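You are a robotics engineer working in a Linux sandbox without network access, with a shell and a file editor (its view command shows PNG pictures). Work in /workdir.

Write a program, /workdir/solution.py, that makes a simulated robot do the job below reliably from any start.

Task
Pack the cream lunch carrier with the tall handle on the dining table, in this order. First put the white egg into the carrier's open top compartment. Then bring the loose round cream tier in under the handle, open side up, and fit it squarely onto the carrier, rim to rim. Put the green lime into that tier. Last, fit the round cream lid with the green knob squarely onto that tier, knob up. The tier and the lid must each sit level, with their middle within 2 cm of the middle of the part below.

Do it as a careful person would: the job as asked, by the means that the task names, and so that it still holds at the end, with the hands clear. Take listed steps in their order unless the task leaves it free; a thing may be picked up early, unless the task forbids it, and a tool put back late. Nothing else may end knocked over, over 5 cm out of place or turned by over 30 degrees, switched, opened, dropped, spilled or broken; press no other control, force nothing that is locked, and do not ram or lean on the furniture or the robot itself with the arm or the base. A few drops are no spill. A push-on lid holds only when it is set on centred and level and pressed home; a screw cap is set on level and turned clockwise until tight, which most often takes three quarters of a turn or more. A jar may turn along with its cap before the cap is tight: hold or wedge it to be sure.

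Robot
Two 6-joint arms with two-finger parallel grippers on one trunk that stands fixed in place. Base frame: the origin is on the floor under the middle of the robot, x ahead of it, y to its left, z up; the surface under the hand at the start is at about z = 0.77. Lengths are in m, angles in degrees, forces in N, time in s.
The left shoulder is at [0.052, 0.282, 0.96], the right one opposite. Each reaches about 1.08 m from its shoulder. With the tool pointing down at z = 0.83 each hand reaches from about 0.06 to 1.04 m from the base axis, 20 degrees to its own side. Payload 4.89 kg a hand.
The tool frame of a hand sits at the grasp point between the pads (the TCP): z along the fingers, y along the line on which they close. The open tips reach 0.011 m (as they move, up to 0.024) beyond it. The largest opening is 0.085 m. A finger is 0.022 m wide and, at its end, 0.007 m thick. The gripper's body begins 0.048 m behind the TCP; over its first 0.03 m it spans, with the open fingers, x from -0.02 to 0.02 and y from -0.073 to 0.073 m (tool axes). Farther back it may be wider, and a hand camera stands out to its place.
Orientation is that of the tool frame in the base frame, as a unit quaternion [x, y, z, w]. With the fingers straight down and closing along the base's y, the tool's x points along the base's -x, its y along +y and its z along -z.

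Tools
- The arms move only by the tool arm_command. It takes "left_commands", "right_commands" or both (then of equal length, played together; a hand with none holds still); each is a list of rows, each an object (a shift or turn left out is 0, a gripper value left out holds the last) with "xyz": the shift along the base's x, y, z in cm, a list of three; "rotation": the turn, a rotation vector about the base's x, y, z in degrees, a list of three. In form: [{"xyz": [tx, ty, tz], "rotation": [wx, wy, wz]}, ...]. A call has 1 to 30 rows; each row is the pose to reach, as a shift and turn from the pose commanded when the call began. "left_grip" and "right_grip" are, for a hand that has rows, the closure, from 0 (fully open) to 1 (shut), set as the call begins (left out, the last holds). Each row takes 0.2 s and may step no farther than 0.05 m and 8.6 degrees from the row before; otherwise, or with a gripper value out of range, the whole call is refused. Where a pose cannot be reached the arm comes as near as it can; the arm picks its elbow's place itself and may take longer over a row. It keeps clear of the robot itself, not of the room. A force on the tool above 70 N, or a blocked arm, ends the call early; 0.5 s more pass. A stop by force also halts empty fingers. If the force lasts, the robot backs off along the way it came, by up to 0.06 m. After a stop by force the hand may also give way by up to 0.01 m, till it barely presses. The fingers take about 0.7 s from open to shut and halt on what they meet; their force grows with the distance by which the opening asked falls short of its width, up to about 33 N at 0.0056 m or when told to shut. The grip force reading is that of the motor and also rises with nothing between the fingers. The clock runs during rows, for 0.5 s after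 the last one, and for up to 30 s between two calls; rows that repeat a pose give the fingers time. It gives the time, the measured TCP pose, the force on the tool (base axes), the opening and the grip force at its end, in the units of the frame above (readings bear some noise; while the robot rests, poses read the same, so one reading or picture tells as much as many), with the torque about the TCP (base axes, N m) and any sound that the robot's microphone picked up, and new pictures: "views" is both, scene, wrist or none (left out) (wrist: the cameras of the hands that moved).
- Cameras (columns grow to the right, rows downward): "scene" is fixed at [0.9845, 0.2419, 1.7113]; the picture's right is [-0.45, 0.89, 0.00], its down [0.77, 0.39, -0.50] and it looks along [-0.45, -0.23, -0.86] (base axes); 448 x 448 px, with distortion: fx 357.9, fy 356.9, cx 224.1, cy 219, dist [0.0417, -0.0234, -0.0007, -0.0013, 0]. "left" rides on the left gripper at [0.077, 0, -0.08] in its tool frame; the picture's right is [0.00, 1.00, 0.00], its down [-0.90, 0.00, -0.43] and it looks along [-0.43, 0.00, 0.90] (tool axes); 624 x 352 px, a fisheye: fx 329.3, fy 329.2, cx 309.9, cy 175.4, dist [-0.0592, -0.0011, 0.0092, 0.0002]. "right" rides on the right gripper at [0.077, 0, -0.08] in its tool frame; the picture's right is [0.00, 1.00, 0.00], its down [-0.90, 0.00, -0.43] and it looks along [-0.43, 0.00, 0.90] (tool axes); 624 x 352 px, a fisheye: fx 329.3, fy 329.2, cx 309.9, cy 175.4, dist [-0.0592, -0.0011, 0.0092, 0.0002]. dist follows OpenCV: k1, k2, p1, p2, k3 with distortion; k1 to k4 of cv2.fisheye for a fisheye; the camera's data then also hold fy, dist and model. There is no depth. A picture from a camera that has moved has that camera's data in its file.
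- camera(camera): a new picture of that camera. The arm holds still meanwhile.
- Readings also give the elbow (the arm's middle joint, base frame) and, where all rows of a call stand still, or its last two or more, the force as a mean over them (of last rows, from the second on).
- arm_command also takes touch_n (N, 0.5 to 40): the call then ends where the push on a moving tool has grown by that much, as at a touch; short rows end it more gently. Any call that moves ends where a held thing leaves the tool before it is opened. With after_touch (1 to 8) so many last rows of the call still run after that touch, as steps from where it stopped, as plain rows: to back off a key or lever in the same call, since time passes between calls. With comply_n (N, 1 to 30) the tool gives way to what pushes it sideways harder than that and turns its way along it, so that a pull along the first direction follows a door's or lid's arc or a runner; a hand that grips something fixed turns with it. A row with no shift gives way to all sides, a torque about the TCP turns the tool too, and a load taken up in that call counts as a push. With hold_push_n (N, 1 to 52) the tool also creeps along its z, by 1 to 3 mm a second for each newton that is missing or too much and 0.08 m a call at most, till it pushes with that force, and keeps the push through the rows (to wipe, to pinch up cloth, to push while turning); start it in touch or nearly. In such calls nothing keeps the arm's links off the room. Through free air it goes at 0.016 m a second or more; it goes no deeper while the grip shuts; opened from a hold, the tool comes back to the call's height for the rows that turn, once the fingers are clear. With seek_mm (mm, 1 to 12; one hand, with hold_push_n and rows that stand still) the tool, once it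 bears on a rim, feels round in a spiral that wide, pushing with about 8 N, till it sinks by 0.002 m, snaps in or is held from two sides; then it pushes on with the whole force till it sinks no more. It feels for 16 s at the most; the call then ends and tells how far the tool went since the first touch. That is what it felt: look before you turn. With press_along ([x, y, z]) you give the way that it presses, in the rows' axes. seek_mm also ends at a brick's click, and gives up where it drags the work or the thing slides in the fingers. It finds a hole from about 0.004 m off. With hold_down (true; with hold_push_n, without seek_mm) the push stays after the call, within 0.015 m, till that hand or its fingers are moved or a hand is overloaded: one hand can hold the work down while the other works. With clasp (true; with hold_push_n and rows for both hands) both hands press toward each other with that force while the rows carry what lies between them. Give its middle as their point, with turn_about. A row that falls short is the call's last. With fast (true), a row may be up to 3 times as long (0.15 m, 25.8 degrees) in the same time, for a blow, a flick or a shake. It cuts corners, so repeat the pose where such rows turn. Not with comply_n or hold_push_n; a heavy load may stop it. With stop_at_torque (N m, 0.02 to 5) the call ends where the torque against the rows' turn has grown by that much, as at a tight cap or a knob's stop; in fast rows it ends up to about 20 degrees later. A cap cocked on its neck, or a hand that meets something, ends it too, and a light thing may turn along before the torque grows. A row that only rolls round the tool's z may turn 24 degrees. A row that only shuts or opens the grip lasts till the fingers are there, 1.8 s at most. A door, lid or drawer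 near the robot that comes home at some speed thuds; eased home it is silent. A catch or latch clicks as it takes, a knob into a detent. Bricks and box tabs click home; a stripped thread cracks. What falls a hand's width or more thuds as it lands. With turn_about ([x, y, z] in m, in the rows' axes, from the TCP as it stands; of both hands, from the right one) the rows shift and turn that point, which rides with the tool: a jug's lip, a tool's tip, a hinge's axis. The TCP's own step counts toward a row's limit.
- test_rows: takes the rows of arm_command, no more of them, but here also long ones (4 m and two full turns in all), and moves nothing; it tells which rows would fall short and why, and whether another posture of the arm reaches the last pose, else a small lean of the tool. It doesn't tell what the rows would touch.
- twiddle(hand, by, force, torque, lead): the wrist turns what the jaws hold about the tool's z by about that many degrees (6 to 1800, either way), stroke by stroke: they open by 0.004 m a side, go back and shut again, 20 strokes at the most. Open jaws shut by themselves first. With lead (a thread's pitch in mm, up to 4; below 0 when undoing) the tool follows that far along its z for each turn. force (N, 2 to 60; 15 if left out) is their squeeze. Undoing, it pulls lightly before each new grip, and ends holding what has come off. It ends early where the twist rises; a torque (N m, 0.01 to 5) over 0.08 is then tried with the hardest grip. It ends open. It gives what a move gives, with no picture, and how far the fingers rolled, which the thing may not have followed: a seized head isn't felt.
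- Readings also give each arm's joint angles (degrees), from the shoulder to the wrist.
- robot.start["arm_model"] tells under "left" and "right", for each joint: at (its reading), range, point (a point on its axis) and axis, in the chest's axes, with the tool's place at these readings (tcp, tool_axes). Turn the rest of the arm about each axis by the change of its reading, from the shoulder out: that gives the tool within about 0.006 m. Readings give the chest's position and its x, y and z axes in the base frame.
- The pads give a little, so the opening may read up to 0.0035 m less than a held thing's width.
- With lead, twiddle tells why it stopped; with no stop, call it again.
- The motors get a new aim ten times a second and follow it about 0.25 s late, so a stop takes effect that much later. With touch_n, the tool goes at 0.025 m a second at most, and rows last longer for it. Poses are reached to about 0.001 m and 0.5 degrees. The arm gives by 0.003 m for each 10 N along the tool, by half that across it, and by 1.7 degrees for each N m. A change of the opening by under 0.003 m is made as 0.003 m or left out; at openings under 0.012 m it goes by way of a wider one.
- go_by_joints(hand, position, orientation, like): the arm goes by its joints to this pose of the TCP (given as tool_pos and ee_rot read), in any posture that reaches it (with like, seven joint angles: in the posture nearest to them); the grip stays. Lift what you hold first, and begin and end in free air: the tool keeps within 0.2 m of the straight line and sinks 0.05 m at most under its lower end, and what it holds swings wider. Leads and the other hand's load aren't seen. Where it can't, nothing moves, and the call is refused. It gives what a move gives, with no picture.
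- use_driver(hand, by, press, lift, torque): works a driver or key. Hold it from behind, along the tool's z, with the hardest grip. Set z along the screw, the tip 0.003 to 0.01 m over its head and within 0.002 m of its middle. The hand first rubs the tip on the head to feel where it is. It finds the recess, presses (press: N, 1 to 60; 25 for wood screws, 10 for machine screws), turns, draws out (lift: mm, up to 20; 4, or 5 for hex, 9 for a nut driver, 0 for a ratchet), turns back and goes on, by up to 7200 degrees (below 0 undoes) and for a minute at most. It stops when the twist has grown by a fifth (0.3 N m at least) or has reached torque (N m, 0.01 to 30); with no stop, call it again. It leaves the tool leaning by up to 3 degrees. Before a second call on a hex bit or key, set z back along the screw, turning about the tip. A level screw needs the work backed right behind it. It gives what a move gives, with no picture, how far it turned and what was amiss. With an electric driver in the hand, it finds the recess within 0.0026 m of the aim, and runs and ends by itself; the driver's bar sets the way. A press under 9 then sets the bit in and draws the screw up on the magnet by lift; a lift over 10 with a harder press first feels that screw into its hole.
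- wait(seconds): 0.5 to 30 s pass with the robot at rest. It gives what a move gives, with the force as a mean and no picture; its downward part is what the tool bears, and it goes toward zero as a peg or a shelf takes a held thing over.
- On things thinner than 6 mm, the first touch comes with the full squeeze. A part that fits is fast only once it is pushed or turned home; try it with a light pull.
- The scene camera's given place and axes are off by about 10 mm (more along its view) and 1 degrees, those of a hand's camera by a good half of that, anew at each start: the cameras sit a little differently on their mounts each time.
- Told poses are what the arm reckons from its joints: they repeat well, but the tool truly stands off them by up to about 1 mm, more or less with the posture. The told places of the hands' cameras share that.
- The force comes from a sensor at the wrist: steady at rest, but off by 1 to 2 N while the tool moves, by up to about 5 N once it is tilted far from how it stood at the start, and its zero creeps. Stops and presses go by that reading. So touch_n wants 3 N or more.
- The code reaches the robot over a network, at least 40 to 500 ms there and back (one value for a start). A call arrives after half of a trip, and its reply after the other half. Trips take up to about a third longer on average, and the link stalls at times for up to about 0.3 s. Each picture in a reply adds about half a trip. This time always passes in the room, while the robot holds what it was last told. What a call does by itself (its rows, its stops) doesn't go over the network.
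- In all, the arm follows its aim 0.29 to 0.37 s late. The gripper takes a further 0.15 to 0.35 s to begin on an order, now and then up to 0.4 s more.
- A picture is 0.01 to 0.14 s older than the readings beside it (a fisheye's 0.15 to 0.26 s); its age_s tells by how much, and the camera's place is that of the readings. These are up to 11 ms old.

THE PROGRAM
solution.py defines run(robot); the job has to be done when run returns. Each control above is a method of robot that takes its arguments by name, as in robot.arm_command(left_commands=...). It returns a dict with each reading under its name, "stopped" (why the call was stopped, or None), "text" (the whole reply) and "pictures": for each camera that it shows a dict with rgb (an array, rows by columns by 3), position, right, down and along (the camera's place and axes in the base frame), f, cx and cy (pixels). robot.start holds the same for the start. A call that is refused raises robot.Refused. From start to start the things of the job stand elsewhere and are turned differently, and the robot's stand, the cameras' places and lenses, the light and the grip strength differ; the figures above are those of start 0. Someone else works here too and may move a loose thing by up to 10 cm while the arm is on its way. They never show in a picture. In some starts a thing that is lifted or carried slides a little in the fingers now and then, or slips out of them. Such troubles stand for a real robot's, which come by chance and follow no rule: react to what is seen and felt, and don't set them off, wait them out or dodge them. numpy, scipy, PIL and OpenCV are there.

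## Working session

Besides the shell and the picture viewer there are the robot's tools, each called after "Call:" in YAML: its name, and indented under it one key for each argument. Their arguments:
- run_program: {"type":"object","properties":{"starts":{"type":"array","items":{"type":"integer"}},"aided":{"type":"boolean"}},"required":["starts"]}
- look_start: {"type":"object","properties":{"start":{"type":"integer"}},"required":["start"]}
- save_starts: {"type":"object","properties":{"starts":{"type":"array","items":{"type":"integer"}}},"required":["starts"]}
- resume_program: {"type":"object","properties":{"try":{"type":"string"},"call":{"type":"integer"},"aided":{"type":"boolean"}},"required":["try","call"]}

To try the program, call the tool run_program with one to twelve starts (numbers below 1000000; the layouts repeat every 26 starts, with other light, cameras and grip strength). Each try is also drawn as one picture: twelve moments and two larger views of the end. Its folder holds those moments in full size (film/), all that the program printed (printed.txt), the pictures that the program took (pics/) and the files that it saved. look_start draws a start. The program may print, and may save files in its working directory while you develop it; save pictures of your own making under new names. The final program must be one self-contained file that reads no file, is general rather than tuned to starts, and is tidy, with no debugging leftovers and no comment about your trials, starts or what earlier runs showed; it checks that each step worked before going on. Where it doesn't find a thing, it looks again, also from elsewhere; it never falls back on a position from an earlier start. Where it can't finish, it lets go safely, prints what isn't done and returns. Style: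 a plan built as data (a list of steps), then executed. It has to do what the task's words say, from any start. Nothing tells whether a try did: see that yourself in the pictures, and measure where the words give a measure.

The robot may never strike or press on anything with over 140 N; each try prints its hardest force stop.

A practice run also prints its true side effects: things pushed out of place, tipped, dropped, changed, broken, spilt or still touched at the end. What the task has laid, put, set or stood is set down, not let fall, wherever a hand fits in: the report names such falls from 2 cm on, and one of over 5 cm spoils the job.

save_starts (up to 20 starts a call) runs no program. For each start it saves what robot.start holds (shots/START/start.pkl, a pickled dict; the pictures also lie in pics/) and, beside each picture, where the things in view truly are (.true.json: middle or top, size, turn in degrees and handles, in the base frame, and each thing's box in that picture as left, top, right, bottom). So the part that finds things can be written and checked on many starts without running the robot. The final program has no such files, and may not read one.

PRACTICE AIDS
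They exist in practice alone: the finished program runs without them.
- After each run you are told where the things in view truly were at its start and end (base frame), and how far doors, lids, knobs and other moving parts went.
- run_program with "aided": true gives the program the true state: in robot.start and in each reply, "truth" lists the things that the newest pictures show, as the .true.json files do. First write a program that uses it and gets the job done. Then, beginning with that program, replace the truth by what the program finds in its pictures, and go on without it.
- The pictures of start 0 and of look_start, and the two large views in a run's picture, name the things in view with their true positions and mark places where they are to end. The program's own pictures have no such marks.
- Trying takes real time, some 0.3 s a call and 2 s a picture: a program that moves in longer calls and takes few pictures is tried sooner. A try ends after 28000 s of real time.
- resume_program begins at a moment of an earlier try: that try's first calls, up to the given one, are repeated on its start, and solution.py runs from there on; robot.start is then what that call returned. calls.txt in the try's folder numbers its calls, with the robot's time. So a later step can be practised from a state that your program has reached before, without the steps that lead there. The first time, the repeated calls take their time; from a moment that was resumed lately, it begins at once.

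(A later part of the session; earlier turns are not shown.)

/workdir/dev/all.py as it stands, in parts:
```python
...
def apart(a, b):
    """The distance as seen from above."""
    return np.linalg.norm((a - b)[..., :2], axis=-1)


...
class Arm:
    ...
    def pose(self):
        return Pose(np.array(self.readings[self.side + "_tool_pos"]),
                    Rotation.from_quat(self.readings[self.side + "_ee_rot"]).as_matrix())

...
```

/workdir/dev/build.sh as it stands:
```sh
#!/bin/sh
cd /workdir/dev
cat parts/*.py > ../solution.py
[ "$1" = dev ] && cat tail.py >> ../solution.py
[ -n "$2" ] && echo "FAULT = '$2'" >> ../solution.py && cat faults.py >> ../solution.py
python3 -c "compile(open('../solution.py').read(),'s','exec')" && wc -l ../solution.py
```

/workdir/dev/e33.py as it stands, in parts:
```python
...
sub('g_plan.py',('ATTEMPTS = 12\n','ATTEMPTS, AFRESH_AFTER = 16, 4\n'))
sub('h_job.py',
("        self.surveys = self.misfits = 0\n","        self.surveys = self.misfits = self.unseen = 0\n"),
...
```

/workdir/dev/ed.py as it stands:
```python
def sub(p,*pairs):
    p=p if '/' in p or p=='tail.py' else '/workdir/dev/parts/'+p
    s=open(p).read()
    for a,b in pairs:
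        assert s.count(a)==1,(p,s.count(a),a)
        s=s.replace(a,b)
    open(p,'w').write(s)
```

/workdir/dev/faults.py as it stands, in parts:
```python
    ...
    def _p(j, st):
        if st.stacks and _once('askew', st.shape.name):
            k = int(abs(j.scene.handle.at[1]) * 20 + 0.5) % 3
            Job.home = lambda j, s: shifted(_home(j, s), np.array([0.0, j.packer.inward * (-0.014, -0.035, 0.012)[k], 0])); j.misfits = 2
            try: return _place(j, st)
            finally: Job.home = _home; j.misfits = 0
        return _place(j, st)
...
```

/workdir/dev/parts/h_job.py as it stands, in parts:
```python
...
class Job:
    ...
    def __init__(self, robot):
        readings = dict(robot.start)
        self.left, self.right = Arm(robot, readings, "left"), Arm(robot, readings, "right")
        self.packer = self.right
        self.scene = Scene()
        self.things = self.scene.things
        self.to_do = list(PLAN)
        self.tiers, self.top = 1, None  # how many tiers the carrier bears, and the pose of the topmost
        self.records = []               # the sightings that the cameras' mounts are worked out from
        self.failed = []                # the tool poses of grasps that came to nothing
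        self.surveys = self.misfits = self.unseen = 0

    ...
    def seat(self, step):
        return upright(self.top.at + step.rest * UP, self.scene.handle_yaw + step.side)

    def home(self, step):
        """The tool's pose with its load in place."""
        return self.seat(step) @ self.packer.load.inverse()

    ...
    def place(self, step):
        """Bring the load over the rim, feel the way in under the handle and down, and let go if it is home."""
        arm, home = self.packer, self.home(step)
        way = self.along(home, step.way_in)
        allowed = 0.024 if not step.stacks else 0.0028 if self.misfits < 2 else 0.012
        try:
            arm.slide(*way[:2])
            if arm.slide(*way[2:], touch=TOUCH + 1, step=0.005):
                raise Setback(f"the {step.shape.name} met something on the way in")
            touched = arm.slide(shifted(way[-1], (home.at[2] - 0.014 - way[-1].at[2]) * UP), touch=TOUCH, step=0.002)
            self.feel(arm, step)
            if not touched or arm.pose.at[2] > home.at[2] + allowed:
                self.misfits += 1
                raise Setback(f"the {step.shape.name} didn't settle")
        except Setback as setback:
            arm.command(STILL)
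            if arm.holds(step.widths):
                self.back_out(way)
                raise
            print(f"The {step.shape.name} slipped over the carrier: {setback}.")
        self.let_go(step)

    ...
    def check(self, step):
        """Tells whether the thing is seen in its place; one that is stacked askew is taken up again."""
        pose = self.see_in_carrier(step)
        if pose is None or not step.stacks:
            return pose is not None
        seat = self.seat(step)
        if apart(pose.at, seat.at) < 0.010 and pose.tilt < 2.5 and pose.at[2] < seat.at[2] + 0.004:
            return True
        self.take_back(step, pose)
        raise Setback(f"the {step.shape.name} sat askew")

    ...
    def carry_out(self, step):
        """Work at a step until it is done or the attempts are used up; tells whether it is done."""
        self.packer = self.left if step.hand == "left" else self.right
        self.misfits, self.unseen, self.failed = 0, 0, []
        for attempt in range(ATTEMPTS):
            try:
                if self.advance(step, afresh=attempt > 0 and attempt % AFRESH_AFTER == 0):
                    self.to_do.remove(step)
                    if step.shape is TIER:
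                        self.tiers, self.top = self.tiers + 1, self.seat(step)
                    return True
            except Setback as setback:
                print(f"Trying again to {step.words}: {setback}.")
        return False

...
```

```bash
cd /workdir/runs && for f in $(grep -l "didn't settle" 00[89]*/dbg.txt 01*/dbg.txt); do echo == $f; grep -B4 -A3 "didn't settle" $f | cut -c1-170 | grep -v "see_again\|see_top"; done | head -90
```

```text
== 010_start17/dbg.txt
730.9 see_load [87, 88] lid [-0.1, 0.1, -0.4] tilt 0.7/0 load [37.3  0.1 44.1] cpu 0.1
    735.5 right {'touch_n': 5.0}  [0.7106, -0.2963, 0.997] w 0.0231 29.6 F [-0.2, -4.0, -1.6] 
    739.3 right {'touch_n': 5.0}  [0.7107, -0.2304, 0.9968] w 0.0231 30.0 F [-0.1, -4.0, -1.8] 
    741.5 right {'touch_n': 4.0} stopped in row 8 (right hand): TOUCH's line, as far along as t [0.7107, -0.2301, 0.9859] w 0.0231 30.0 F [0.9, -3.0, -0.1] 
!!! Trying again to fit the lid onto that tier: the lid didn't settle.
747.4 see_load [89, 90] lid [-0.1, -0.2, 0.4] tilt 0.5/1 load [39.   0.  45.1] cpu 0.1
== 011_start18/dbg.txt
524.2 see_load [51, 52] lid [-0.2, -0.9, 0.8] tilt 0.8/0 load [36.5  0.1 44. ] cpu 0.2
    528.9 right {'touch_n': 5.0}  [0.7171, -0.3464, 0.996] w 0.0236 24.5 F [-2.0, -2.1, -1.6] 
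    532.5 right {'touch_n': 5.0}  [0.718, -0.2814, 0.9963] w 0.0232 25.1 F [-1.3, -2.3, -1.1] 
    534.6 right {'touch_n': 4.0} stopped in row 8 (right hand): TOUCH's line, as far along as t [0.7188, -0.2811, 0.9864] w 0.0232 24.9 F [-1.9, -1.8, 0.5] 
!!! Trying again to fit the lid onto that tier: the lid didn't settle.
540.6 see_load [53, 54] lid [-0.9, -0.7, -0.0] tilt 1.1/0 load [41.7  0.5 51.2] cpu 0.2
== 011_start43/dbg.txt
680.3 see_load [71, 72] lid [0.3, -0.6, 1.4] tilt 1.0/0 load [36.  -0.2 45. ] cpu 0.2
    685.3 right {'touch_n': 5.0}  [0.7089, -0.2957, 0.9967] w 0.0231 32.0 F [-0.7, 2.1, -2.2] 
    689.1 right {'touch_n': 5.0}  [0.7088, -0.2304, 0.9962] w 0.0231 31.8 F [-1.0, 2.1, -1.7] 
    691.4 right {'touch_n': 4.0} stopped in row 8 (right hand): TOUCH's line, as far along as t [0.7096, -0.2299, 0.9857] w 0.0231 31.3 F [-0.9, 2.4, -0.6] 
!!! Trying again to fit the lid onto that tier: the lid didn't settle.
697.4 see_load [73, 74] lid [0.1, -0.1, 0.6] tilt 0.9/0 load [38.1 -0.4 46.2] cpu 0.2
== 014_start63/dbg.txt
345.0 see_load [33, 34] lid [0.2, 0.5, 0.0] tilt 0.6/0 load [35.5  0.3 44.8] cpu 0.2
    352.1 left {'touch_n': 5.0}  [0.7094, -0.2073, 0.9965] w 0.0232 32.0 F [0.6, -0.7, 0.9] 
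    354.3 left {'touch_n': 4.0} stopped in row 7 (left hand): TOUCH's line, as far along as th [0.7097, -0.2073, 0.9873] w 0.0232 32.4 F [0.6, -0.7, 2.5] 
!!! Trying again to fit the lid onto that tier: the lid didn't settle.
364.2 see_load [35, 36] lid [0.3, 0.6, -0.6] tilt 0.3/0 load [39.6  0.1 47.7] cpu 0.2
== 015_start56/dbg.txt
340.4 see_load [39, 40] lid [0.5, 0.1, 0.3] tilt 0.0/0 load [36.6  0.2 44.3] cpu 0.2
    347.5 left {'touch_n': 5.0}  [0.7588, -0.21, 0.9971] w 0.0231 27.8 F [-0.9, 0.6, -1.7] 
    349.8 left {'touch_n': 4.0} stopped in row 8 (left hand): TOUCH's line, as far along as th [0.7589, -0.2097, 0.9873] w 0.0231 27.8 F [-0.1, 0.4, -0.5] 
!!! Trying again to fit the lid onto that tier: the lid didn't settle.
359.3 see_load [41, 42] lid [0.5, 0.1, 0.2] tilt 0.1/0 load [39.3 -0.1 46.6] cpu 0.2
```

```bash
cd /workdir/dev && cat > e34.py <<'EOF'
from ed import sub
sub('h_job.py',
("self.surveys = self.misfits = self.unseen = 0","self.surveys = self.unseen = 0"),
("        self.misfits, self.unseen, self.failed = 0, 0, []\n","        self.unseen, self.failed = 0, []\n"),
("        allowed = 0.024 if not step.stacks else 0.0028 if self.misfits < 2 else 0.012\n",""),
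("""            if not touched or arm.pose.at[2] > home.at[2] + allowed:
                self.misfits += 1
""","""            if not touched or arm.pose.at[2] > home.at[2] + (0.012 if step.stacks else 0.024):
"""),
("apart(pose.at, seat.at) < 0.010 and pose.tilt < 2.5 and","apart(pose.at, seat.at) < 0.010 and pose.tilt < 1.8 and"),
)
s=open('faults.py').read().replace("; j.misfits = 2","").replace("; j.misfits = 0",""); open('faults.py','w').write(s)
EOF
python3 e34.py; cd ../runs; for f in 00[3-9]*/printed.txt 01[0-3]*/printed.txt; do sed "s/Trying again to [^:]*: //" $f | cut -c1-90 | sed "s/row [0-9]*/row N/; s|^|$(dirname $f | cut -c1-3) |"; done | sort | uniq -c
```

```text
      2 003 chest axes: [[1.0, 0.0, 0.0], [0.0, 1.0, 0.0], [0.0, 0.0, 1.0]]
      2 003 chest position: [0.0, 0.0001, 0.9601]
      1 003 left err [ 0.  -0.3 -0.1] 0.18 None [-2.8, -14.3, 0.0, 117.3, 117.7, 63.7, -59.2] [0.7, 1.
      1 003 left err [ 0.7 -0.1 -0.7] 0.58 None [5.2, 37.5, 0.0, 71.7, 103.9, 89.4, 5.5] [0.1, 0.9, -0
      1 003 left err [ 0.9 -0.2 -0.6] 0.41 None [-0.8, -5.6, 0.0, 119.5, 134.1, 67.3, -47.1] [0.0, 1.8
      1 003 left err [-0.  -0.3  0.3] 0.39 None [9.6, 32.6, 0.0, 130.2, 211.7, 97.4, 6.0] [0.6, 0.6, 0
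      1 003 left err [-0.4 -0.3 -0.5] 0.19 None [27.1, 18.8, 0.0, 85.5, 129.6, 74.5, -29.3] [-0.1, 1.2
      1 003 left err [-0.5  0.2 -0.5] 0.0 None [-12.5, -16.2, 0.0, 132.0, 110.3, 91.2, -12.4] [0.5, 0.
      1 003 left err [-0.5 -0.1  0.2] 0.17 None [8.1, 27.3, 0.0, 121.3, 187.9, 95.0, 6.2] [0.2, 1.3, -
      1 003 left err [-0.7  0.3  0.9] 0.26 None [3.7, 9.0, 0.0, 93.8, 102.9, 90.0, 3.9] [0.0, 0.7, -0.
      1 003 left err [-0.9  0.2  0.8] 0.34 None [-2.2, -11.3, 0.0, 121.2, 109.7, 89.9, -2.3] [-0.2, 0.
      1 003 left err [0.6 0.6 0.3] 0.15 None [-3.3, -8.3, 0.0, 115.2, 101.6, 30.8, -96.1] [-0.2, 1.4, 
      1 003 left err [0.8 0.  0. ] 0.23 None [-9.0, 2.6, 0.0, 114.3, 93.6, 93.8, -8.3] [-0.1, 0.2, -0.
      2 003 left_ee_rot: [0.614, 0.615, -0.349, 0.351]
      2 003 left_elbow: [-0.001, 0.4088, 1.38]
      1 003 left_ft_force: [-0.1, 1.4, -0.8]
      1 003 left_ft_force: [0.4, 1.3, -0.7]
      1 003 left_grasp_force: 0.0
      1 003 left_grasp_force: 0.1
      2 003 left_grip_width: 0.0851
      1 003 left_joint angles: [-3.3, -8.3, 0.0, 115.2, 101.6, 30.8, -96.1]
      1 003 left_joint angles: [-3.3, -8.4, 0.0, 115.2, 101.6, 30.8, -96.1]
      1 003 left_tool_pos: [0.4807, 0.1016, 1.1345]
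      1 003 left_tool_pos: [0.4807, 0.1016, 1.1346]
      1 003 left_torque: [-0.19, -0.05, -0.03]
      1 003 left_torque: [-0.19, -0.06, 0.04]
      1 003 right err [ 0.  -1.1  0.8] 0.42 None [-23.4, 22.7, 0.0, 76.5, 86.9, 62.9, -116.3] [1.5, 0.
      1 003 right err [ 0.1  1.4 -0.3] 0.12 None [-7.4, 20.2, 0.0, 73.5, 93.2, 85.6, -97.3] [0.2, -0.9
      1 003 right err [ 0.1 -0.8 -0.1] 0.29 None [-22.7, 5.2, 0.0, 82.0, 87.0, 89.9, -67.9] [0.6, 0.5,
      1 003 right err [ 0.3 -0.6 -0.3] 0.23 None [19.6, 6.6, 0.0, 104.4, 111.0, 89.8, 109.5] [-0.2, -0
      1 003 right err [ 0.4  0.5 -0. ] 0.19 None [-32.9, 34.6, 0.0, 75.6, 72.7, 47.0, -138.1] [0.7, 0.
      1 003 right err [-0.1  0.   0.1] 0.11 None [19.7, 6.7, 0.0, 104.2, 110.7, 90.1, -70.2] [0.6, 0.0
      1 003 right err [-0.1 -0.2  0.2] 0.16 None [19.7, 6.5, 0.0, 104.4, 111.1, 90.0, 19.7] [-0.3, -0.
      1 003 right err [-0.2 -0.1  0.2] 0.26 None [19.7, 6.5, 0.0, 104.6, 111.4, 90.0, -70.3] [-0.4, 0.
      1 003 right err [-0.3 -0.2  0.6] 0.26 None [-22.6, 5.3, 0.0, 90.6, 95.9, 90.2, -67.6] [0.3, 0.2,
      1 003 right err [-0.5  0.3  0. ] 0.0 None [5.0, 6.6, 0.0, 80.5, 87.1, 90.0, 5.0] [0.1, -0.5, -0.
      1 003 right err [-0.6  0.6 -0.7] 0.28 None [-2.0, -14.6, 0.0, 109.0, 94.7, 89.9, -2.0] [0.5, 0.3
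      1 003 right err [0.1 0.2 0. ] 0.11 None [19.7, 6.8, 0.0, 104.1, 110.8, 90.0, -70.2] [-0.3, -0.1,
      1 003 right err [0.1 0.2 0. ] 0.11 None [19.7, 6.8, 0.0, 104.1, 110.8, 90.0, -70.2] [-0.6, 0.1, 
      1 003 right err [0.2 0.2 0. ] 0.11 None [19.7, 6.8, 0.0, 104.1, 110.7, 90.1, -70.3] [-0.3, 0.0, 
      1 003 right hand would fall short: row N (row 1: joint 3 at its end (1 is at the shoulder); shor
      2 003 right joints allow a turn about the tool's z of: [240.0, -100.0]
      2 003 right_ee_rot: [-0.707, 0.707, 0.0, -0.001]
      1 003 right_elbow: [0.1049, -0.3969, 1.3819]
      1 003 right_elbow: [0.105, -0.396, 1.3818]
      1 003 right_ft_force: [-0.3, -0.1, 0.7]
      1 003 right_ft_force: [0.6, 0.0, 0.2]
      1 003 right_grasp_force: 0.1
      1 003 right_grasp_force: 21.6
      1 003 right_grip_width: 0.0
      1 003 right_grip_width: 0.0423
      1 003 right_joint angles: [19.7, 6.7, 0.0, 104.2, 110.7, 90.1, -70.2]
      1 003 right_joint angles: [19.7, 6.8, 0.0, 104.1, 110.8, 90.0, -70.2]
      1 003 right_tool_pos: [0.4999, -0.12, 1.0001]
      1 003 right_tool_pos: [0.5001, -0.1198, 1.0]
      1 003 right_torque: [0.01, 0.08, 0.0]
      1 003 right_torque: [0.02, -0.04, -0.01]
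      1 003 taken ['stopped', 'text', 'taken', 'truth', 'pictures']
      1 003 time_s: 46.4
      1 003 time_s: 49.3
      1 004        duck egg [0.71, -0.292, 0.851] -90.0 24 [0.821, 0.881]
      1 004        duck egg [0.71, -0.307, 0.914] -90.0 25 [0.884, 0.944]
     19 004        duck egg [0.711, -0.285, 0.849] -89.0 0 [0.829, 0.868]
     11 004        lime [0.382, -0.1, 0.789] 168.0 0 [0.77, 0.808]
      8 004        lime [0.709, -0.291, 0.902] -158.0 0 [0.883, 0.921]
      1 004        lime [0.71, -0.292, 0.906] -163.0 22 [0.879, 0.932]
      1 004        lime [0.71, -0.307, 0.963] -164.0 25 [0.934, 0.992]
     21 004        lunch carrier [0.71, -0.27, 0.903] 180.0 0 [0.77, 1.037]
     15 004        lunch carrier lid [0.757, 0.22, 0.792] -108.0 0 [0.77, 0.815]
      6 004        lunch carrier lid [0.812, 0.267, 0.792] -108.0 0 [0.77, 0.815]
      4 004        lunch carrier tier [0.409, 0.361, 0.799] 43.0 0 [0.77, 0.829]
      1 004        lunch carrier tier [0.495, -0.027, 1.084] 61.0 0 [1.054, 1.113]
      1 004        lunch carrier tier [0.705, -0.396, 0.922] 61.0 0 [0.892, 0.952]
      1 004        lunch carrier tier [0.71, -0.269, 0.922] 61.0 0 [0.892, 0.952]
      2 004        lunch carrier tier [0.71, -0.27, 0.848] 180.0 0 [0.819, 0.878]
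      1 004        lunch carrier tier [0.71, -0.272, 0.902] 61.0 0 [0.873, 0.932]
      8 004        lunch carrier tier [0.71, -0.277, 0.902] 64.0 0 [0.873, 0.932]
      4 004        lunch carrier tier [0.711, -0.27, 0.902] 61.0 0 [0.873, 0.932]
      1 004        lunch carrier tier [0.711, -0.27, 0.903] 61.0 0 [0.873, 0.932]
     10 004        lunch carrier tier [0.711, -0.273, 0.848] -180.0 0 [0.819, 0.878]
      9 004        lunch carrier tier [0.711, -0.274, 0.848] -180.0 0 [0.819, 0.878]
      1 004 before [0.7099, -0.4694, 0.9379] 0.0081 32.8 [0.4, -0.1, -1.1] [-0.06, 0.05, -0.01]
      1 004 before [0.7101, -0.4104, 0.9894] 0.0 25.1 [0.3, -0.1, -0.6] [0.07, 0.09, 0.07]
      1 004 down [0.607, -0.9405, 0.9695] 0.0 25.1 [1.8, 0.8, -0.8] [-0.02, 0.23, 0.21]
      1 004 down [0.7099, -0.2949, 0.8582] 0.042 14.8 [0.8, 0.1, -0.3] [0.03, 0.09, 0.05]
      1 004 down [0.71, -0.2951, 0.9114] 0.04 7.2 [0.0, 0.1, -1.0] [0.04, 0.02, 0.03]
      1 004 down [0.7153, -0.3435, 0.9184] 0.0081 32.9 [-0.3, 0.2, 0.8] [-0.02, -0.11, 0.02]
      1 004 grip 0 0.0 24.5 [0.4, 0.0, 0.2]
      1 004 grip 0 0.0081 32.8 [-0.2, 0.0, 1.1]
      1 004 grip 0.025 0.0252 0.0 [-0.5, 0.3, 0.7]
      1 004 grip 0.038 0.0403 7.2 [0.1, -0.4, -0.2]
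      1 004 grip 0.038 0.042 15.1 [0.6, 0.0, 1.5]
      1 004 grip 0.045 0.0451 0.1 [0.6, 0.7, -0.1]
      1 004 grip 0.055 0.0549 0.0 [0.4, 0.3, -0.5]
      1 004 grip 0.055 0.0552 0.1 [0.4, 0.4, 0.2]
      1 004 held [0.4996, -0.0998, 1.0996] 0.0081 32.6 [0.3, -0.1, -1.0] [-0.04, 0.03, 0.0]
      1 004 held [0.5203, -0.0501, 1.0797] 0.0 24.9 [0.5, 0.1, -0.8] [0.04, -0.01, 0.05]
      1 004 in [0.607, -0.9314, 0.9879] 0.0 24.9 [0.6, -0.1, -0.9] [0.1, 0.11, 0.11]
      1 004 in [0.715, -0.3424, 0.9379] 0.0081 33.2 [0.2, -1.1, -0.8] [0.09, 0.01, -0.01]
      1 004 left err [ 0.1 -0.   0.3] 0.23 None [-5.9, 4.2, 0.0, 118.3, 107.4, 21.3, -106.2] [0.3, 2.0
      1 004 left err [ 0.1 -0.1  0.1] 0.33 None [13.5, 8.6, 0.0, 94.5, 123.7, 61.7, -51.0] [-0.5, 2.2,
      1 004 left err [ 0.2 -0.3  0.2] 0.34 None [13.6, 8.7, 0.0, 94.2, 123.3, 61.8, -50.9] [-0.2, 1.6,
      1 004 left err [ 0.3 -0.2 -0.1] 0.23 None [13.4, 8.6, 0.0, 94.5, 123.7, 61.5, -51.3] [-0.8, 1.7,
      1 004 left err [ 0.4 -0.1  0.3] 0.22 None [-21.0, -13.1, 0.0, 110.6, 104.6, 50.5, -78.5] [0.0, 1
      1 004 left err [ 0.4 -0.6 -0.4] 0.18 None [-20.9, -13.2, 0.0, 110.8, 105.1, 50.5, -78.2] [-0.8, 
      1 004 left err [ 0.5 -0.1 -0.3] 0.16 None [-44.7, 6.6, 0.0, 77.3, 85.7, 70.0, -84.3] [-0.7, 1.6,
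      1 004 left err [-0.1  0.1  0.3] 0.33 None [-22.9, -10.8, 0.0, 110.6, 109.4, 72.0, -61.5] [0.5, 1
      1 004 left err [-0.1  0.3  0.2] 0.23 None [-22.7, -11.3, 0.0, 96.3, 94.6, 72.4, -61.3] [-0.2, 1.
      1 004 left err [-0.1 -0.3  0.4] 0.19 None [13.5, 8.7, 0.0, 94.3, 123.4, 61.7, -51.2] [0.1, 1.4, 
      1 004 left err [-0.2  0.   0.4] 0.2 None [-16.0, -11.4, 0.0, 104.1, 104.2, 73.6, -54.5] [-0.7, 0
      1 004 left err [-0.3  0.  -0.6] 0.15 None [-44.7, 6.4, 0.0, 77.6, 86.0, 70.1, -84.5] [0.3, 2.0, 
      1 004 left err [-0.3  0.4 -0.8] 0.19 None [-16.1, -11.6, 0.0, 104.5, 104.6, 73.5, -54.5] [-0.3, 
      1 004 left err [-0.4 -0.5  0.4] 0.26 None [-21.1, -13.3, 0.0, 110.8, 104.8, 50.4, -78.4] [-0.2, 
      1 004 left err [-0.5  0.2  0.3] 0.3 None [-26.0, -18.5, 0.0, 101.2, 91.1, 71.6, -64.6] [-0.2, 0.
      1 004 left err [-0.5 -0.6 -0.7] 0.11 None [13.5, 8.7, 0.0, 94.5, 123.6, 61.6, -51.1] [-0.7, 1.8,
      1 004 left err [-0.6  0.  -0.3] 0.46 None [-22.5, -10.6, 0.0, 110.4, 109.2, 72.7, -61.1] [0.2, 1
      1 004 left err [0.3 0.8 0.6] 0.2 None [-8.4, -2.2, 0.0, 119.7, 96.7, 22.2, -112.3] [0.7, 1.8, 0.
      1 004 off [ 0.1019  0.6774 -0.1974]
      1 004 off [-0.0049  0.0734 -0.0159]
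      1 004 open [0.607, -0.9405, 0.9689] 0.0451 0.1 [0.6, 0.7, -0.1] [-0.06, 0.11, 0.1]
      1 004 open [0.7098, -0.2952, 0.9125] 0.0552 0.1 [0.4, 0.4, 0.2] [0.07, 0.07, 0.06]
      1 004 open [0.7099, -0.2948, 0.8583] 0.0549 0.0 [0.4, 0.3, -0.5] [0.03, 0.08, 0.06]
      1 004 open [0.7153, -0.3434, 0.9184] 0.0252 0.0 [-0.5, 0.3, 0.7] [-0.05, -0.08, 0.0]
      1 004 out [0.6049, -0.9434, 0.9702] 0.0451 0.1 [0.3, 0.1, -0.3] [0.03, 0.08, 0.07]
      1 004 out [0.7096, -0.4309, 0.9492] 0.0549 0.0 [0.7, -0.3, -0.5] [0.08, 0.12, 0.07]
      1 004 out [0.7098, -0.4295, 0.9983] 0.0552 0.1 [0.2, 0.4, -0.7] [0.01, 0.04, 0.03]
      1 004 out [0.7152, -0.4239, 0.979] 0.0252 0.1 [-0.2, 0.1, 0.1] [-0.02, -0.03, -0.01]
      1 004 over [0.71, -0.3104, 0.9707] 0.0403 7.3 [0.1, -0.8, -0.9] [0.14, 0.02, 0.03]
      1 004 over [0.7101, -0.31, 0.9213] 0.042 15.4 [0.7, -0.5, -0.5] [0.07, 0.1, 0.08]
      1 004 right err [ -1.1  38.4 -23.6] 0.63 None [-60.1, 70.9, 0.0, 1.9, 37.4, 71.1, -155.7] [0.0, 
      1 004 right err [ -2.1 127.1 -58.7] 0.71 None [-60.1, 71.2, 0.0, 1.2, 37.1, 71.1, -155.7] [0.3, 
      1 004 right err [ 0.   0.2 -0.1] 0.26 None [2.2, -2.9, 0.0, 117.6, 114.8, 90.1, 2.2] [0.1, -0.9,
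      1 004 right err [ 0.  -0.1 -0.1] 0.27 None [-26.8, 5.3, 0.0, 109.7, 103.2, 67.9, -118.9] [0.2, 0
      1 004 right err [ 0.  -0.1 13.4] 0.25 stopped in row N (right hand): the force on the tool chang
      1 004 right err [ 0.  -0.3  0. ] 0.25 None [27.6, 0.6, 0.0, 122.3, 122.8, 90.0, -32.2] [0.3, -0.
      1 004 right err [ 0.  -0.4  0.7] 0.32 None [-11.3, 24.0, 0.0, 88.5, 107.6, 65.5, -102.3] [0.1, -
      1 004 right err [ 0.  -0.6 -0.5] 0.35 None [-31.3, 4.8, 0.0, 110.7, 92.0, 57.0, -128.3] [-0.4, -
      1 004 right err [ 0.  -1.  -0.1] 0.11 None [-22.1, 3.9, 0.0, 117.5, 121.4, 90.1, -22.1] [-0.3, -
      1 004 right err [ 0.1  1.  -0.1] 0.0 None [-5.0, 26.3, 0.0, 87.9, 114.2, 90.0, -5.0] [0.2, -1.1,
      1 004 right err [ 0.1 -0.   0.3] 0.08 None [-12.1, 27.5, 0.0, 92.3, 114.3, 65.6, -103.4] [1.3, 0
      1 004 right err [ 0.1 -0.1 -0.1] 0.28 None [-20.7, 24.7, 0.0, 85.0, 100.0, 66.6, -113.0] [0.2, -
      1 004 right err [ 0.1 -0.1 -0.6] 0.33 None [32.8, 16.2, 0.0, 92.4, 128.4, 91.1, 2.7] [0.2, -0.2,
      1 004 right err [ 0.1 -0.2 -0.3] 0.41 None [-12.3, 24.3, 0.0, 88.6, 107.2, 65.2, -103.5] [-0.2, 
      1 004 right err [ 0.2  0.1 -0.1] 0.41 None [55.1, 42.4, 0.0, 58.8, 101.0, 89.8, 69.9] [1.0, -0.9
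      1 004 right err [ 0.2 -0.1  0.5] 0.46 None [55.2, 49.1, 0.0, 68.4, 117.9, 90.0, 70.5] [0.5, 0.0,
      1 004 right err [ 0.2 -0.1 -0.7] 0.29 None [-22.2, -6.3, 0.0, 115.2, 113.9, 78.7, -66.6] [0.3, 0
      1 004 right err [ 0.2 -0.4 -0.1] 0.11 None [35.3, 53.9, 0.0, 61.5, 155.3, 93.5, 4.1] [-0.4, -1.3
      1 004 right err [ 0.3  0.4 -0.5] 0.13 None [-20.7, 27.2, 0.0, 89.2, 107.0, 66.7, -112.7] [0.4, -
      1 004 right err [ 0.4  0.1 -0.3] 0.23 None [17.1, -1.8, 0.0, 118.6, 152.0, 69.6, -26.1] [0.5, -0
      1 004 right err [ 0.4  0.5 -0.6] 0.18 None [-22.1, -3.2, 0.0, 120.2, 121.8, 78.8, -66.5] [0.5, -
      1 004 right err [ 0.4 -0.1 15.4] 0.16 stopped in row N (right hand): the force on the tool chang
      1 004 right err [ 0.4 -0.2 -0.3] 0.28 None [27.6, 16.5, 0.0, 130.5, 146.8, 90.0, -32.7] [0.0, -0
      1 004 right err [ 0.5  0.1 -0.6] 0.26 None [-2.7, -4.8, 0.0, 122.6, 125.7, 81.3, -47.3] [-0.5, 0
      1 004 right err [ 0.5 -0.2  0.2] 0.05 None [27.9, 34.5, 0.0, 73.1, 107.5, 90.0, -22.1] [0.7, -0.
      1 004 right err [ 0.6  0.8 -0.3] 0.13 None [-9.8, 30.9, 0.0, 94.7, 121.1, 65.4, -100.9] [0.4, -0
      1 004 right err [-0.   0.7 -0. ] 0.21 None [35.4, 51.0, 0.0, 59.1, 150.1, 93.5, 4.2] [-0.2, -0.5
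      1 004 right err [-0.1  0.1  9.2] 0.38 stopped in row N (right hand): the force on the tool chang
      1 004 right err [-0.1  0.8 -0.5] 0.11 None [-16.1, -0.6, 0.0, 112.1, 111.6, 90.0, -16.1] [0.7, 0
      1 004 right err [-0.1  0.9 -0.8] 0.0 None [-16.2, 25.3, 0.0, 89.5, 114.8, 90.0, -16.2] [0.5, -0.
      1 004 right err [-0.1 -0.1  0. ] 0.16 None [-5.5, 24.9, 0.0, 86.1, 111.0, 89.9, -5.5] [0.3, -0.4
      1 004 right err [-0.1 -0.1  0.3] 0.1 None [27.9, 43.9, 0.0, 81.6, 125.4, 90.0, -22.0] [0.7, -0.1
      1 004 right err [-0.1 -0.2 -0.3] 0.0 None [-16.1, 26.0, 0.0, 88.5, 114.5, 90.0, -16.1] [-0.3, -0
      1 004 right err [-0.1 -0.5  0.6] 0.41 None [-12.0, 23.9, 0.0, 85.1, 108.7, 90.2, -12.0] [-0.2, 0
      1 004 right err [-0.2  0.2 -0.2] 0.0 None [12.0, -5.2, 0.0, 116.3, 111.2, 90.0, 12.1] [0.3, -0.6
      1 004 right err [-0.2  0.5  0.3] 0.19 None [-21.4, 23.9, 0.0, 83.1, 97.4, 67.0, -113.3] [0.2, 0.
      1 004 right err [-0.2 -0.3  0. ] 0.26 None [55.3, 42.4, 0.0, 58.9, 101.1, 90.3, 70.1] [1.2, -0.4
      1 004 right err [-0.2 -0.5  0.1] 0.34 None [2.0, -5.4, 0.0, 112.1, 106.6, 89.8, 1.8] [0.0, 0.1, 
      1 004 right err [-0.3 -0.5  1. ] 0.21 None [35.4, 61.4, 0.0, 62.8, 164.2, 93.5, 4.1] [0.4, 0.1, 
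      1 004 right err [-0.4  0.  -0.1] 0.08 None [-2.7, -0.7, 0.0, 127.3, 134.6, 81.2, -47.1] [0.3, 0.
      1 004 right err [-0.4 -0.1 -0.3] 0.26 None [21.6, 4.9, 0.0, 91.2, 96.2, 89.8, 21.6] [-0.3, 0.3, 
      1 004 right err [-0.4 -0.3 -0.1] 0.1 None [27.9, 40.0, 0.0, 79.6, 119.6, 90.0, -22.0] [0.3, -0.6
      1 004 right err [-0.4 -0.4 -0.6] 0.25 None [-9.8, 27.3, 0.0, 92.0, 114.7, 65.6, -100.8] [0.0, -0
      1 004 right err [-0.4 -0.9  0.2] 0.16 None [-21.6, 26.1, 0.0, 87.3, 103.8, 66.9, -113.6] [0.7, -
      1 004 right err [-0.5  0.4 -0.4] 0.0 None [20.0, 10.7, 0.0, 84.5, 95.3, 90.0, 20.0] [1.0, 0.1, 0
      1 004 right err [-0.6  0.4  0.3] 0.26 None [-19.7, -9.8, 0.0, 131.4, 121.9, 49.9, -89.7] [0.1, 0
      1 004 right err [-0.9  0.2  0.5] 0.28 None [27.7, -1.2, 0.0, 120.6, 119.7, 90.0, -32.1] [0.4, -0
      1 004 right err [-1.1  6.9 10.3] 0.48 None [-59.9, 70.5, 0.0, 2.8, 37.8, 71.1, -155.6] [1.8, 0.8
      1 004 right err [-1.1 16.  -1.3] 0.35 None [-59.5, 70.0, 0.0, 1.1, 35.5, 71.1, -155.7] [0.6, -0.
      1 004 right err [0.1 0.  0.3] 0.13 None [-11.2, 27.0, 0.0, 91.8, 113.7, 65.5, -102.4] [0.7, -0.5
      1 004 right err [0.1 0.1 0.4] 0.11 None [-7.8, -1.2, 0.0, 122.6, 121.5, 90.1, -7.8] [0.1, 0.4, -
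      1 004 right err [0.2 0.  0. ] 0.1 None [24.5, 21.2, 0.0, 96.9, 118.0, 90.0, -25.5] [-0.1, 0.5, -
      1 004 right err [0.3 0.8 0.3] 0.61 None [-28.6, 13.8, 0.0, 100.5, 92.1, 55.2, -125.8] [0.9, 0.4,
      1 004 right err [0.5 0.1 0.2] 0.28 None [-24.2, 26.4, 0.0, 83.5, 91.2, 54.2, -119.9] [0.1, -0.4,
      1 004 right err [0.6 0.1 0.4] 0.13 None [-26.8, 8.7, 0.0, 113.8, 110.7, 67.8, -119.2] [0.4, -0.2
      1 004 up [0.7152, -0.3485, 0.9634] 0.0252 0.0 [0.3, -0.4, 0.0] [0.06, 0.03, -0.02]
      1 005 left err [ 0.   0.3 -0.8] 0.21 None [14.6, 42.6, 0.0, 28.3, 70.8, 90.1, 59.7] [-0.9, -0.3,
      1 005 left err [ 0.  -0.1 -0.2] 0.0 None [8.1, -1.6, 0.0, 89.1, 87.5, 90.0, 8.0] [0.1, 0.0, -0.3
      1 005 left err [ 0.1  0.  -0.3] 0.0 None [-8.8, -3.7, 0.0, 91.1, 87.4, 90.0, -8.8] [0.3, -0.1, -
      1 005 left err [ 0.1  0.2 -0.3] 0.41 None [-13.7, -26.7, 0.0, 107.7, 81.1, 90.0, -13.4] [0.4, 0.
      1 005 left err [ 0.1 -0.5 -0.3] 0.38 None [14.6, 43.0, 0.0, 27.4, 70.2, 90.0, 59.9] [0.0, 0.2, -
      1 005 left err [ 0.2 -0.2 -0.5] 0.36 None [-13.6, -26.5, 0.0, 107.5, 80.9, 90.0, -13.9] [0.6, 0.
      1 005 left err [ 0.3  0.1 -0.1] 0.24 None [14.6, 42.9, 0.0, 27.5, 70.3, 90.2, 59.5] [-0.1, -0.1,
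      1 005 left err [ 0.3 -0.1  0. ] 0.26 None [14.5, 42.7, 0.0, 27.9, 70.6, 89.8, 59.6] [-0.5, -0.2,
      1 005 left err [ 0.3 -0.1  0.1] 0.16 None [-6.3, 25.3, 0.0, 56.2, 81.5, 90.0, -96.5] [-0.2, -0.6
      1 005 left err [ 0.8  0.3 -0.7] 0.23 None [-6.4, 25.5, 0.0, 56.0, 81.3, 89.8, -96.3] [0.2, -0.6,
      1 005 left err [-0.1  0.1  0.1] 0.43 None [-65.4, -23.5, 0.0, 87.3, 63.7, 89.9, -65.6] [0.0, -0.
      1 005 left err [-0.1  0.1  0.3] 0.26 None [-65.4, -23.6, 0.0, 87.4, 63.8, 89.8, -65.4] [0.4, -0.
      1 005 left err [-0.1  0.2  0.2] 0.34 None [-65.4, -23.7, 0.0, 87.5, 64.0, 89.8, -65.4] [0.1, 0.2
      1 005 left err [-0.1 -0.2  0.6] 0.28 None [-65.4, -23.6, 0.0, 87.3, 63.7, 89.8, -65.5] [0.3, -0.
      1 005 left err [-0.1 -0.3  0.4] 0.12 None [14.5, 42.6, 0.0, 28.2, 70.9, 90.0, 59.6] [-0.2, 0.1, 
      1 005 left err [-0.2  0.2  0.3] 0.0 None [-2.0, 3.9, 0.0, 83.4, 87.4, 90.0, -2.0] [0.5, -0.5, -0
      1 005 left err [-0.2  0.2  0.3] 0.29 None [14.5, 42.7, 0.0, 27.8, 70.4, 89.8, 59.7] [0.2, 0.1, -
      1 005 left err [-0.3  0.1  0.1] 0.0 None [3.9, -5.9, 0.0, 93.0, 87.2, 90.1, 3.6] [0.6, 0.1, -0.9
      1 005 left err [-0.3  0.1 -0.2] 0.0 None [-4.5, 11.0, 0.0, 75.4, 86.4, 90.0, -4.5] [0.4, 0.1, -0
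      1 005 left err [-0.3  1.1 -0.6] 0.16 None [-65.2, -23.5, 0.0, 87.5, 64.0, 90.1, -65.4] [0.2, -0.
      1 005 left err [-0.3 -0.4  0.1] 0.0 None [9.5, -0.4, 0.0, 88.0, 87.6, 90.1, 9.4] [-0.1, -1.3, 0.
      1 005 left err [-0.4  0.1 -0.5] 0.49 None [-13.4, -26.4, 0.0, 107.4, 80.7, 90.4, -13.4] [0.2, -0
      1 005 left err [-0.4  0.3  0.4] 0.37 None [-6.2, 25.4, 0.0, 56.0, 81.2, 90.3, -96.1] [0.1, -0.5,
      1 005 left err [-0.5  0.3 -0.2] 0.28 None [-13.9, -26.8, 0.0, 107.7, 81.0, 89.8, -13.8] [0.3, -0
      1 005 left err [-0.5 -0.4  0.5] 0.16 None [-13.5, -26.5, 0.0, 107.4, 80.8, 90.1, -13.6] [0.1, 0.
      1 005 left err [-0.6  0.6  0.4] 0.3 None [-6.4, 25.3, 0.0, 56.2, 81.3, 89.8, -96.3] [0.1, -0.3, 
      1 005 left err [-0.8 -0.1 -0.3] 0.38 None [-65.2, -23.7, 0.0, 87.6, 64.0, 90.1, -65.6] [-1.1, -1
      1 005 left err [0.1 0.2 0.3] 0.26 None [-13.7, -26.4, 0.0, 107.3, 80.6, 90.1, -13.6] [-1.1, -0.9
      1 005 left err [0.2 0.  0.5] 0.4 None [-6.3, 25.6, 0.0, 55.7, 80.9, 89.9, -96.4] [0.0, -1.1, 0.1
      1 005 left err [0.3 0.8 0.5] 0.66 None [-6.5, 25.6, 0.0, 55.5, 80.7, 89.7, -96.8] [-0.1, -0.7, -
      1 005 right err [ 0.   0.1 -0.1] 0.0 None [1.1, 10.8, 0.0, 75.6, 86.2, 90.0, 1.2] [-1.1, 0.1, 0.
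      1 005 right err [ 0.  -0.2 -0.6] 0.0 None [10.6, -16.3, 0.0, 101.4, 85.1, 90.0, 10.6] [-0.2, 0.4
      1 005 right err [ 0.1  0.4 -0.3] 0.2 None [-21.9, -21.5, 0.0, 104.7, 83.3, 89.9, -21.8] [0.6, 0.
      1 005 right err [ 0.2  0.1 -0.1] 0.0 None [5.9, 18.2, 0.0, 66.2, 84.4, 90.0, 6.0] [-0.2, -0.5, -
      1 005 right err [ 0.2  0.1 -0.1] 0.16 None [-12.5, 15.7, 0.0, 69.5, 85.1, 90.0, -102.6] [-0.4, -
      1 005 right err [ 0.2 -0.4 -0.2] 0.1 None [32.3, 34.8, 0.0, 41.5, 76.4, 90.0, -27.8] [-0.4, -1.2
      1 005 right err [ 0.2 -0.6 -0.7] 0.43 None [44.2, 15.8, 0.0, 69.5, 85.2, 89.7, 44.2] [0.5, -0.4,
      1 005 right err [ 0.2 -0.9 -0.1] 0.54 None [44.5, 15.8, 0.0, 69.4, 85.2, 90.5, 44.7] [1.2, -0.3,
      1 005 right err [ 0.3 -0.1 -0.4] 0.46 None [-12.4, 15.5, 0.0, 69.8, 85.7, 90.2, -102.5] [-0.1, -
      1 005 right err [ 0.3 -0.2 -0.8] 0.16 None [-12.5, 15.7, 0.0, 69.6, 85.3, 90.0, -102.6] [0.0, 0.
      1 005 right err [ 0.3 -0.4 -0.3] 0.27 None [32.2, 34.9, 0.0, 41.4, 76.2, 89.9, -27.7] [0.2, -0.1
      1 005 right err [ 0.4  0.5 -0.3] 0.26 None [32.4, 35.1, 0.0, 40.9, 75.9, 90.1, -27.6] [0.2, -0.3
      1 005 right err [ 0.4 -0.1 -0.1] 0.0 None [2.9, -6.7, 0.0, 93.8, 87.1, 90.0, 2.8] [-0.2, -0.4, -
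      1 005 right err [ 0.6  0.3 -0.3] 0.36 None [-12.4, 15.8, 0.0, 69.4, 85.1, 90.0, -102.2] [-0.4, -
      1 005 right err [-0.1  0.3  0.1] 0.0 None [10.0, 0.1, 0.0, 87.5, 87.7, 90.0, 10.1] [-0.3, -0.1, 
      1 005 right err [-0.1 -0.1 -0.1] 0.41 None [-12.6, 15.6, 0.0, 69.7, 85.3, 89.8, -102.8] [-0.4, -
      1 005 right err [-0.1 -0.3  0.5] 0.32 None [16.8, 36.2, 0.0, 39.1, 75.3, 90.0, 106.5] [0.2, -0.6
      1 005 right err [-0.1 -0.4 -0.4] 0.16 None [-12.5, 15.6, 0.0, 69.7, 85.4, 90.0, -102.6] [-0.4, -
      1 005 right err [-0.2  0.1  0.4] 0.2 None [-21.9, -21.4, 0.0, 104.5, 83.0, 90.0, -21.8] [-0.5, 0
      1 005 right err [-0.2 -0.1  0.2] 0.0 None [19.7, 10.6, 0.0, 75.8, 86.5, 90.0, 19.8] [0.0, 0.3, -
      1 005 right err [-0.2 -0.3 -0.1] 0.34 None [44.4, 15.8, 0.0, 69.3, 85.2, 90.0, 44.1] [0.4, -0.5,
      1 005 right err [-0.2 -0.5 -0.4] 0.38 None [44.5, 15.8, 0.0, 69.5, 85.4, 90.3, 44.6] [0.6, -0.4,
      1 005 right err [-0.3  0.1  0.2] 0.26 None [44.4, 15.8, 0.0, 69.3, 85.2, 89.9, 44.2] [-0.1, -0.4
      1 005 right err [-0.3  0.1  0.7] 0.54 None [17.0, 36.2, 0.0, 39.0, 75.3, 90.5, 106.8] [0.0, -0.4
      1 005 right err [-0.4  0.6  0.4] 0.49 None [10.4, -16.3, 0.0, 101.2, 84.7, 89.5, 10.4] [-0.1, -0
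      1 005 right err [-0.5  0.3  0.4] 0.11 None [-21.9, -21.5, 0.0, 104.6, 83.1, 89.9, -21.9] [0.0, 0
      1 005 right err [-0.5  0.4 -0.1] 0.0 None [10.7, -16.4, 0.0, 101.4, 85.0, 90.0, 10.7] [0.4, 0.3,
      1 005 right err [-0.5  0.5 -0.6] 0.26 None [10.7, -16.4, 0.0, 101.4, 85.1, 89.9, 10.8] [0.0, 0.4
      1 005 right err [-0.6 -0.2  0.3] 0.11 None [10.7, -16.3, 0.0, 101.3, 84.9, 90.1, 10.7] [0.3, -0.
      1 005 right err [-0.8  0.4  0.1] 0.16 None [-21.9, -21.5, 0.0, 104.7, 83.1, 89.9, -22.0] [-0.1, 
      1 005 right err [-0.9 -0.3  0.3] 0.23 None [16.8, 36.0, 0.0, 39.5, 75.5, 89.8, 106.6] [-0.6, -0.
      1 005 right err [-2.070e+01 -1.708e+02  1.000e-01] 91.49 None [3.1, 21.9, 0.0, 61.2, 83.1, 90.0,
      1 005 right err [-2.090e+01 -1.701e+02 -1.000e-01] 91.49 None [3.2, 21.8, 0.0, 61.2, 83.2, 90.1,
      1 005 right err [-2.110e+01 -1.707e+02  1.000e-01] 91.38 None [3.2, 21.9, 0.0, 61.0, 82.9, 90.3,
      1 005 right err [0.  0.1 0. ] 0.0 None [-21.8, -21.4, 0.0, 104.6, 83.2, 90.0, -21.8] [0.1, -0.3,
      1 005 right err [0.  0.4 0.2] 0.19 None [32.4, 35.1, 0.0, 40.9, 75.8, 90.1, -27.7] [0.1, -0.3, 0
      1 005 right err [0.  0.5 0.6] 0.16 None [16.8, 7.3, 0.0, 79.6, 87.0, 90.0, 16.8] [0.3, 0.2, -1.1
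      1 005 right err [0.  0.8 0.4] 0.2 None [-21.8, -21.5, 0.0, 104.7, 83.3, 89.9, -21.7] [0.6, 0.1, 
      1 005 right err [0.1 0.2 0.4] 0.16 None [44.4, 15.8, 0.0, 69.3, 85.3, 90.0, 44.4] [-0.5, 0.0, -0
      1 005 right err [0.1 0.3 0.1] 0.19 None [32.3, 35.0, 0.0, 41.2, 76.1, 90.1, -27.5] [0.6, -0.5, -
      1 005 right err [0.3 0.  0.1] 0.43 None [10.7, -16.4, 0.0, 101.5, 85.2, 90.1, 10.9] [0.0, -0.3, 
      1 005 right err [0.9 0.1 0.1] 0.38 None [32.3, 34.8, 0.0, 41.6, 76.6, 90.2, -27.5] [0.1, -0.6, -
      1 006 Not done: fit the lid onto that tier.
      6 006 fit the lid onto that tier: no clear way for the left arm
      8 006 fit the lid onto that tier: the lid isn't where it was
      1 007 Not done: fit the lid onto that tier.
      1 007 Not done: fit the loose tier onto the carrier.
      1 007 Not done: put the egg into the top compartment.
      1 007 Not done: put the lime into that tier.
     14 007 put the egg into the top compartment: the egg met something on the way in
      4 008 Not done: fit the lid onto that tier.
      4 008 Not done: fit the loose tier onto the carrier.
      1 008 Not done: put the egg into the top compartment.
      4 008 Not done: put the lime into that tier.
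     30 008 fit the loose tier onto the carrier: no clear way for the right arm
     11 008 put the egg into the top compartment: the carrier isn't seen
      1 009 fit the loose tier onto the carrier: the tier has moved
      1 009 put the egg into the top compartment: the egg has moved
      2 010 Not done: fit the lid onto that tier.
      2 010 Not done: fit the loose tier onto the carrier.
      2 010 Not done: put the lime into that tier.
     21 010 the carrier isn't seen.
      1 010 the egg has moved.
      1 010 the egg isn't where it was.
      2 010 the left arm stopped in row N (left hand): the held thing left the tool; the commanded pos
      1 010 the lid didn't settle.
      2 010 the lid isn't in the hand.
      2 010 the lid sat askew.
      1 010 the right arm stopped in row N (right hand): the held thing left the tool; the commanded p
      2 010 the tier has moved.
      1 010 the tier isn't in the hand.
      2 010 the tier sat askew.
      5 011 stopped in row N (right hand): the held thing left the tool.
      2 011 the lid didn't settle.
      4 011 the lid lay askew in the hand.
      6 011 the lid sat askew.
      2 011 the tier has moved.
      6 011 the tier lay askew in the hand.
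      6 011 the tier sat askew.
      1 012 Not done: fit the lid onto that tier.
      4 012 stopped in row N (right hand): the held thing left the tool.
      2 012 the tier has moved.
      1 013 the tier has moved.
```

```bash
cd /workdir/dev && ./build.sh && awk 'length>120' ../solution.py | wc -l && python3 dry.py 0 0 1 11 | cut -c1-150 && cp ../solution.py v2_clean.py
```

```text
1354 ../solution.py
0
0 tie[0.41 0.36] lid[0.76 0.22] OK 1009 1 []
1 tie[0.49 0.27] lid[0.89 0.19] OK 994 1 []
11 tie[0.42 0.3 ] lid[0.83 0.17] OK 1150 1 ['relay egg by left to [ 0.68 -0.05]']
```

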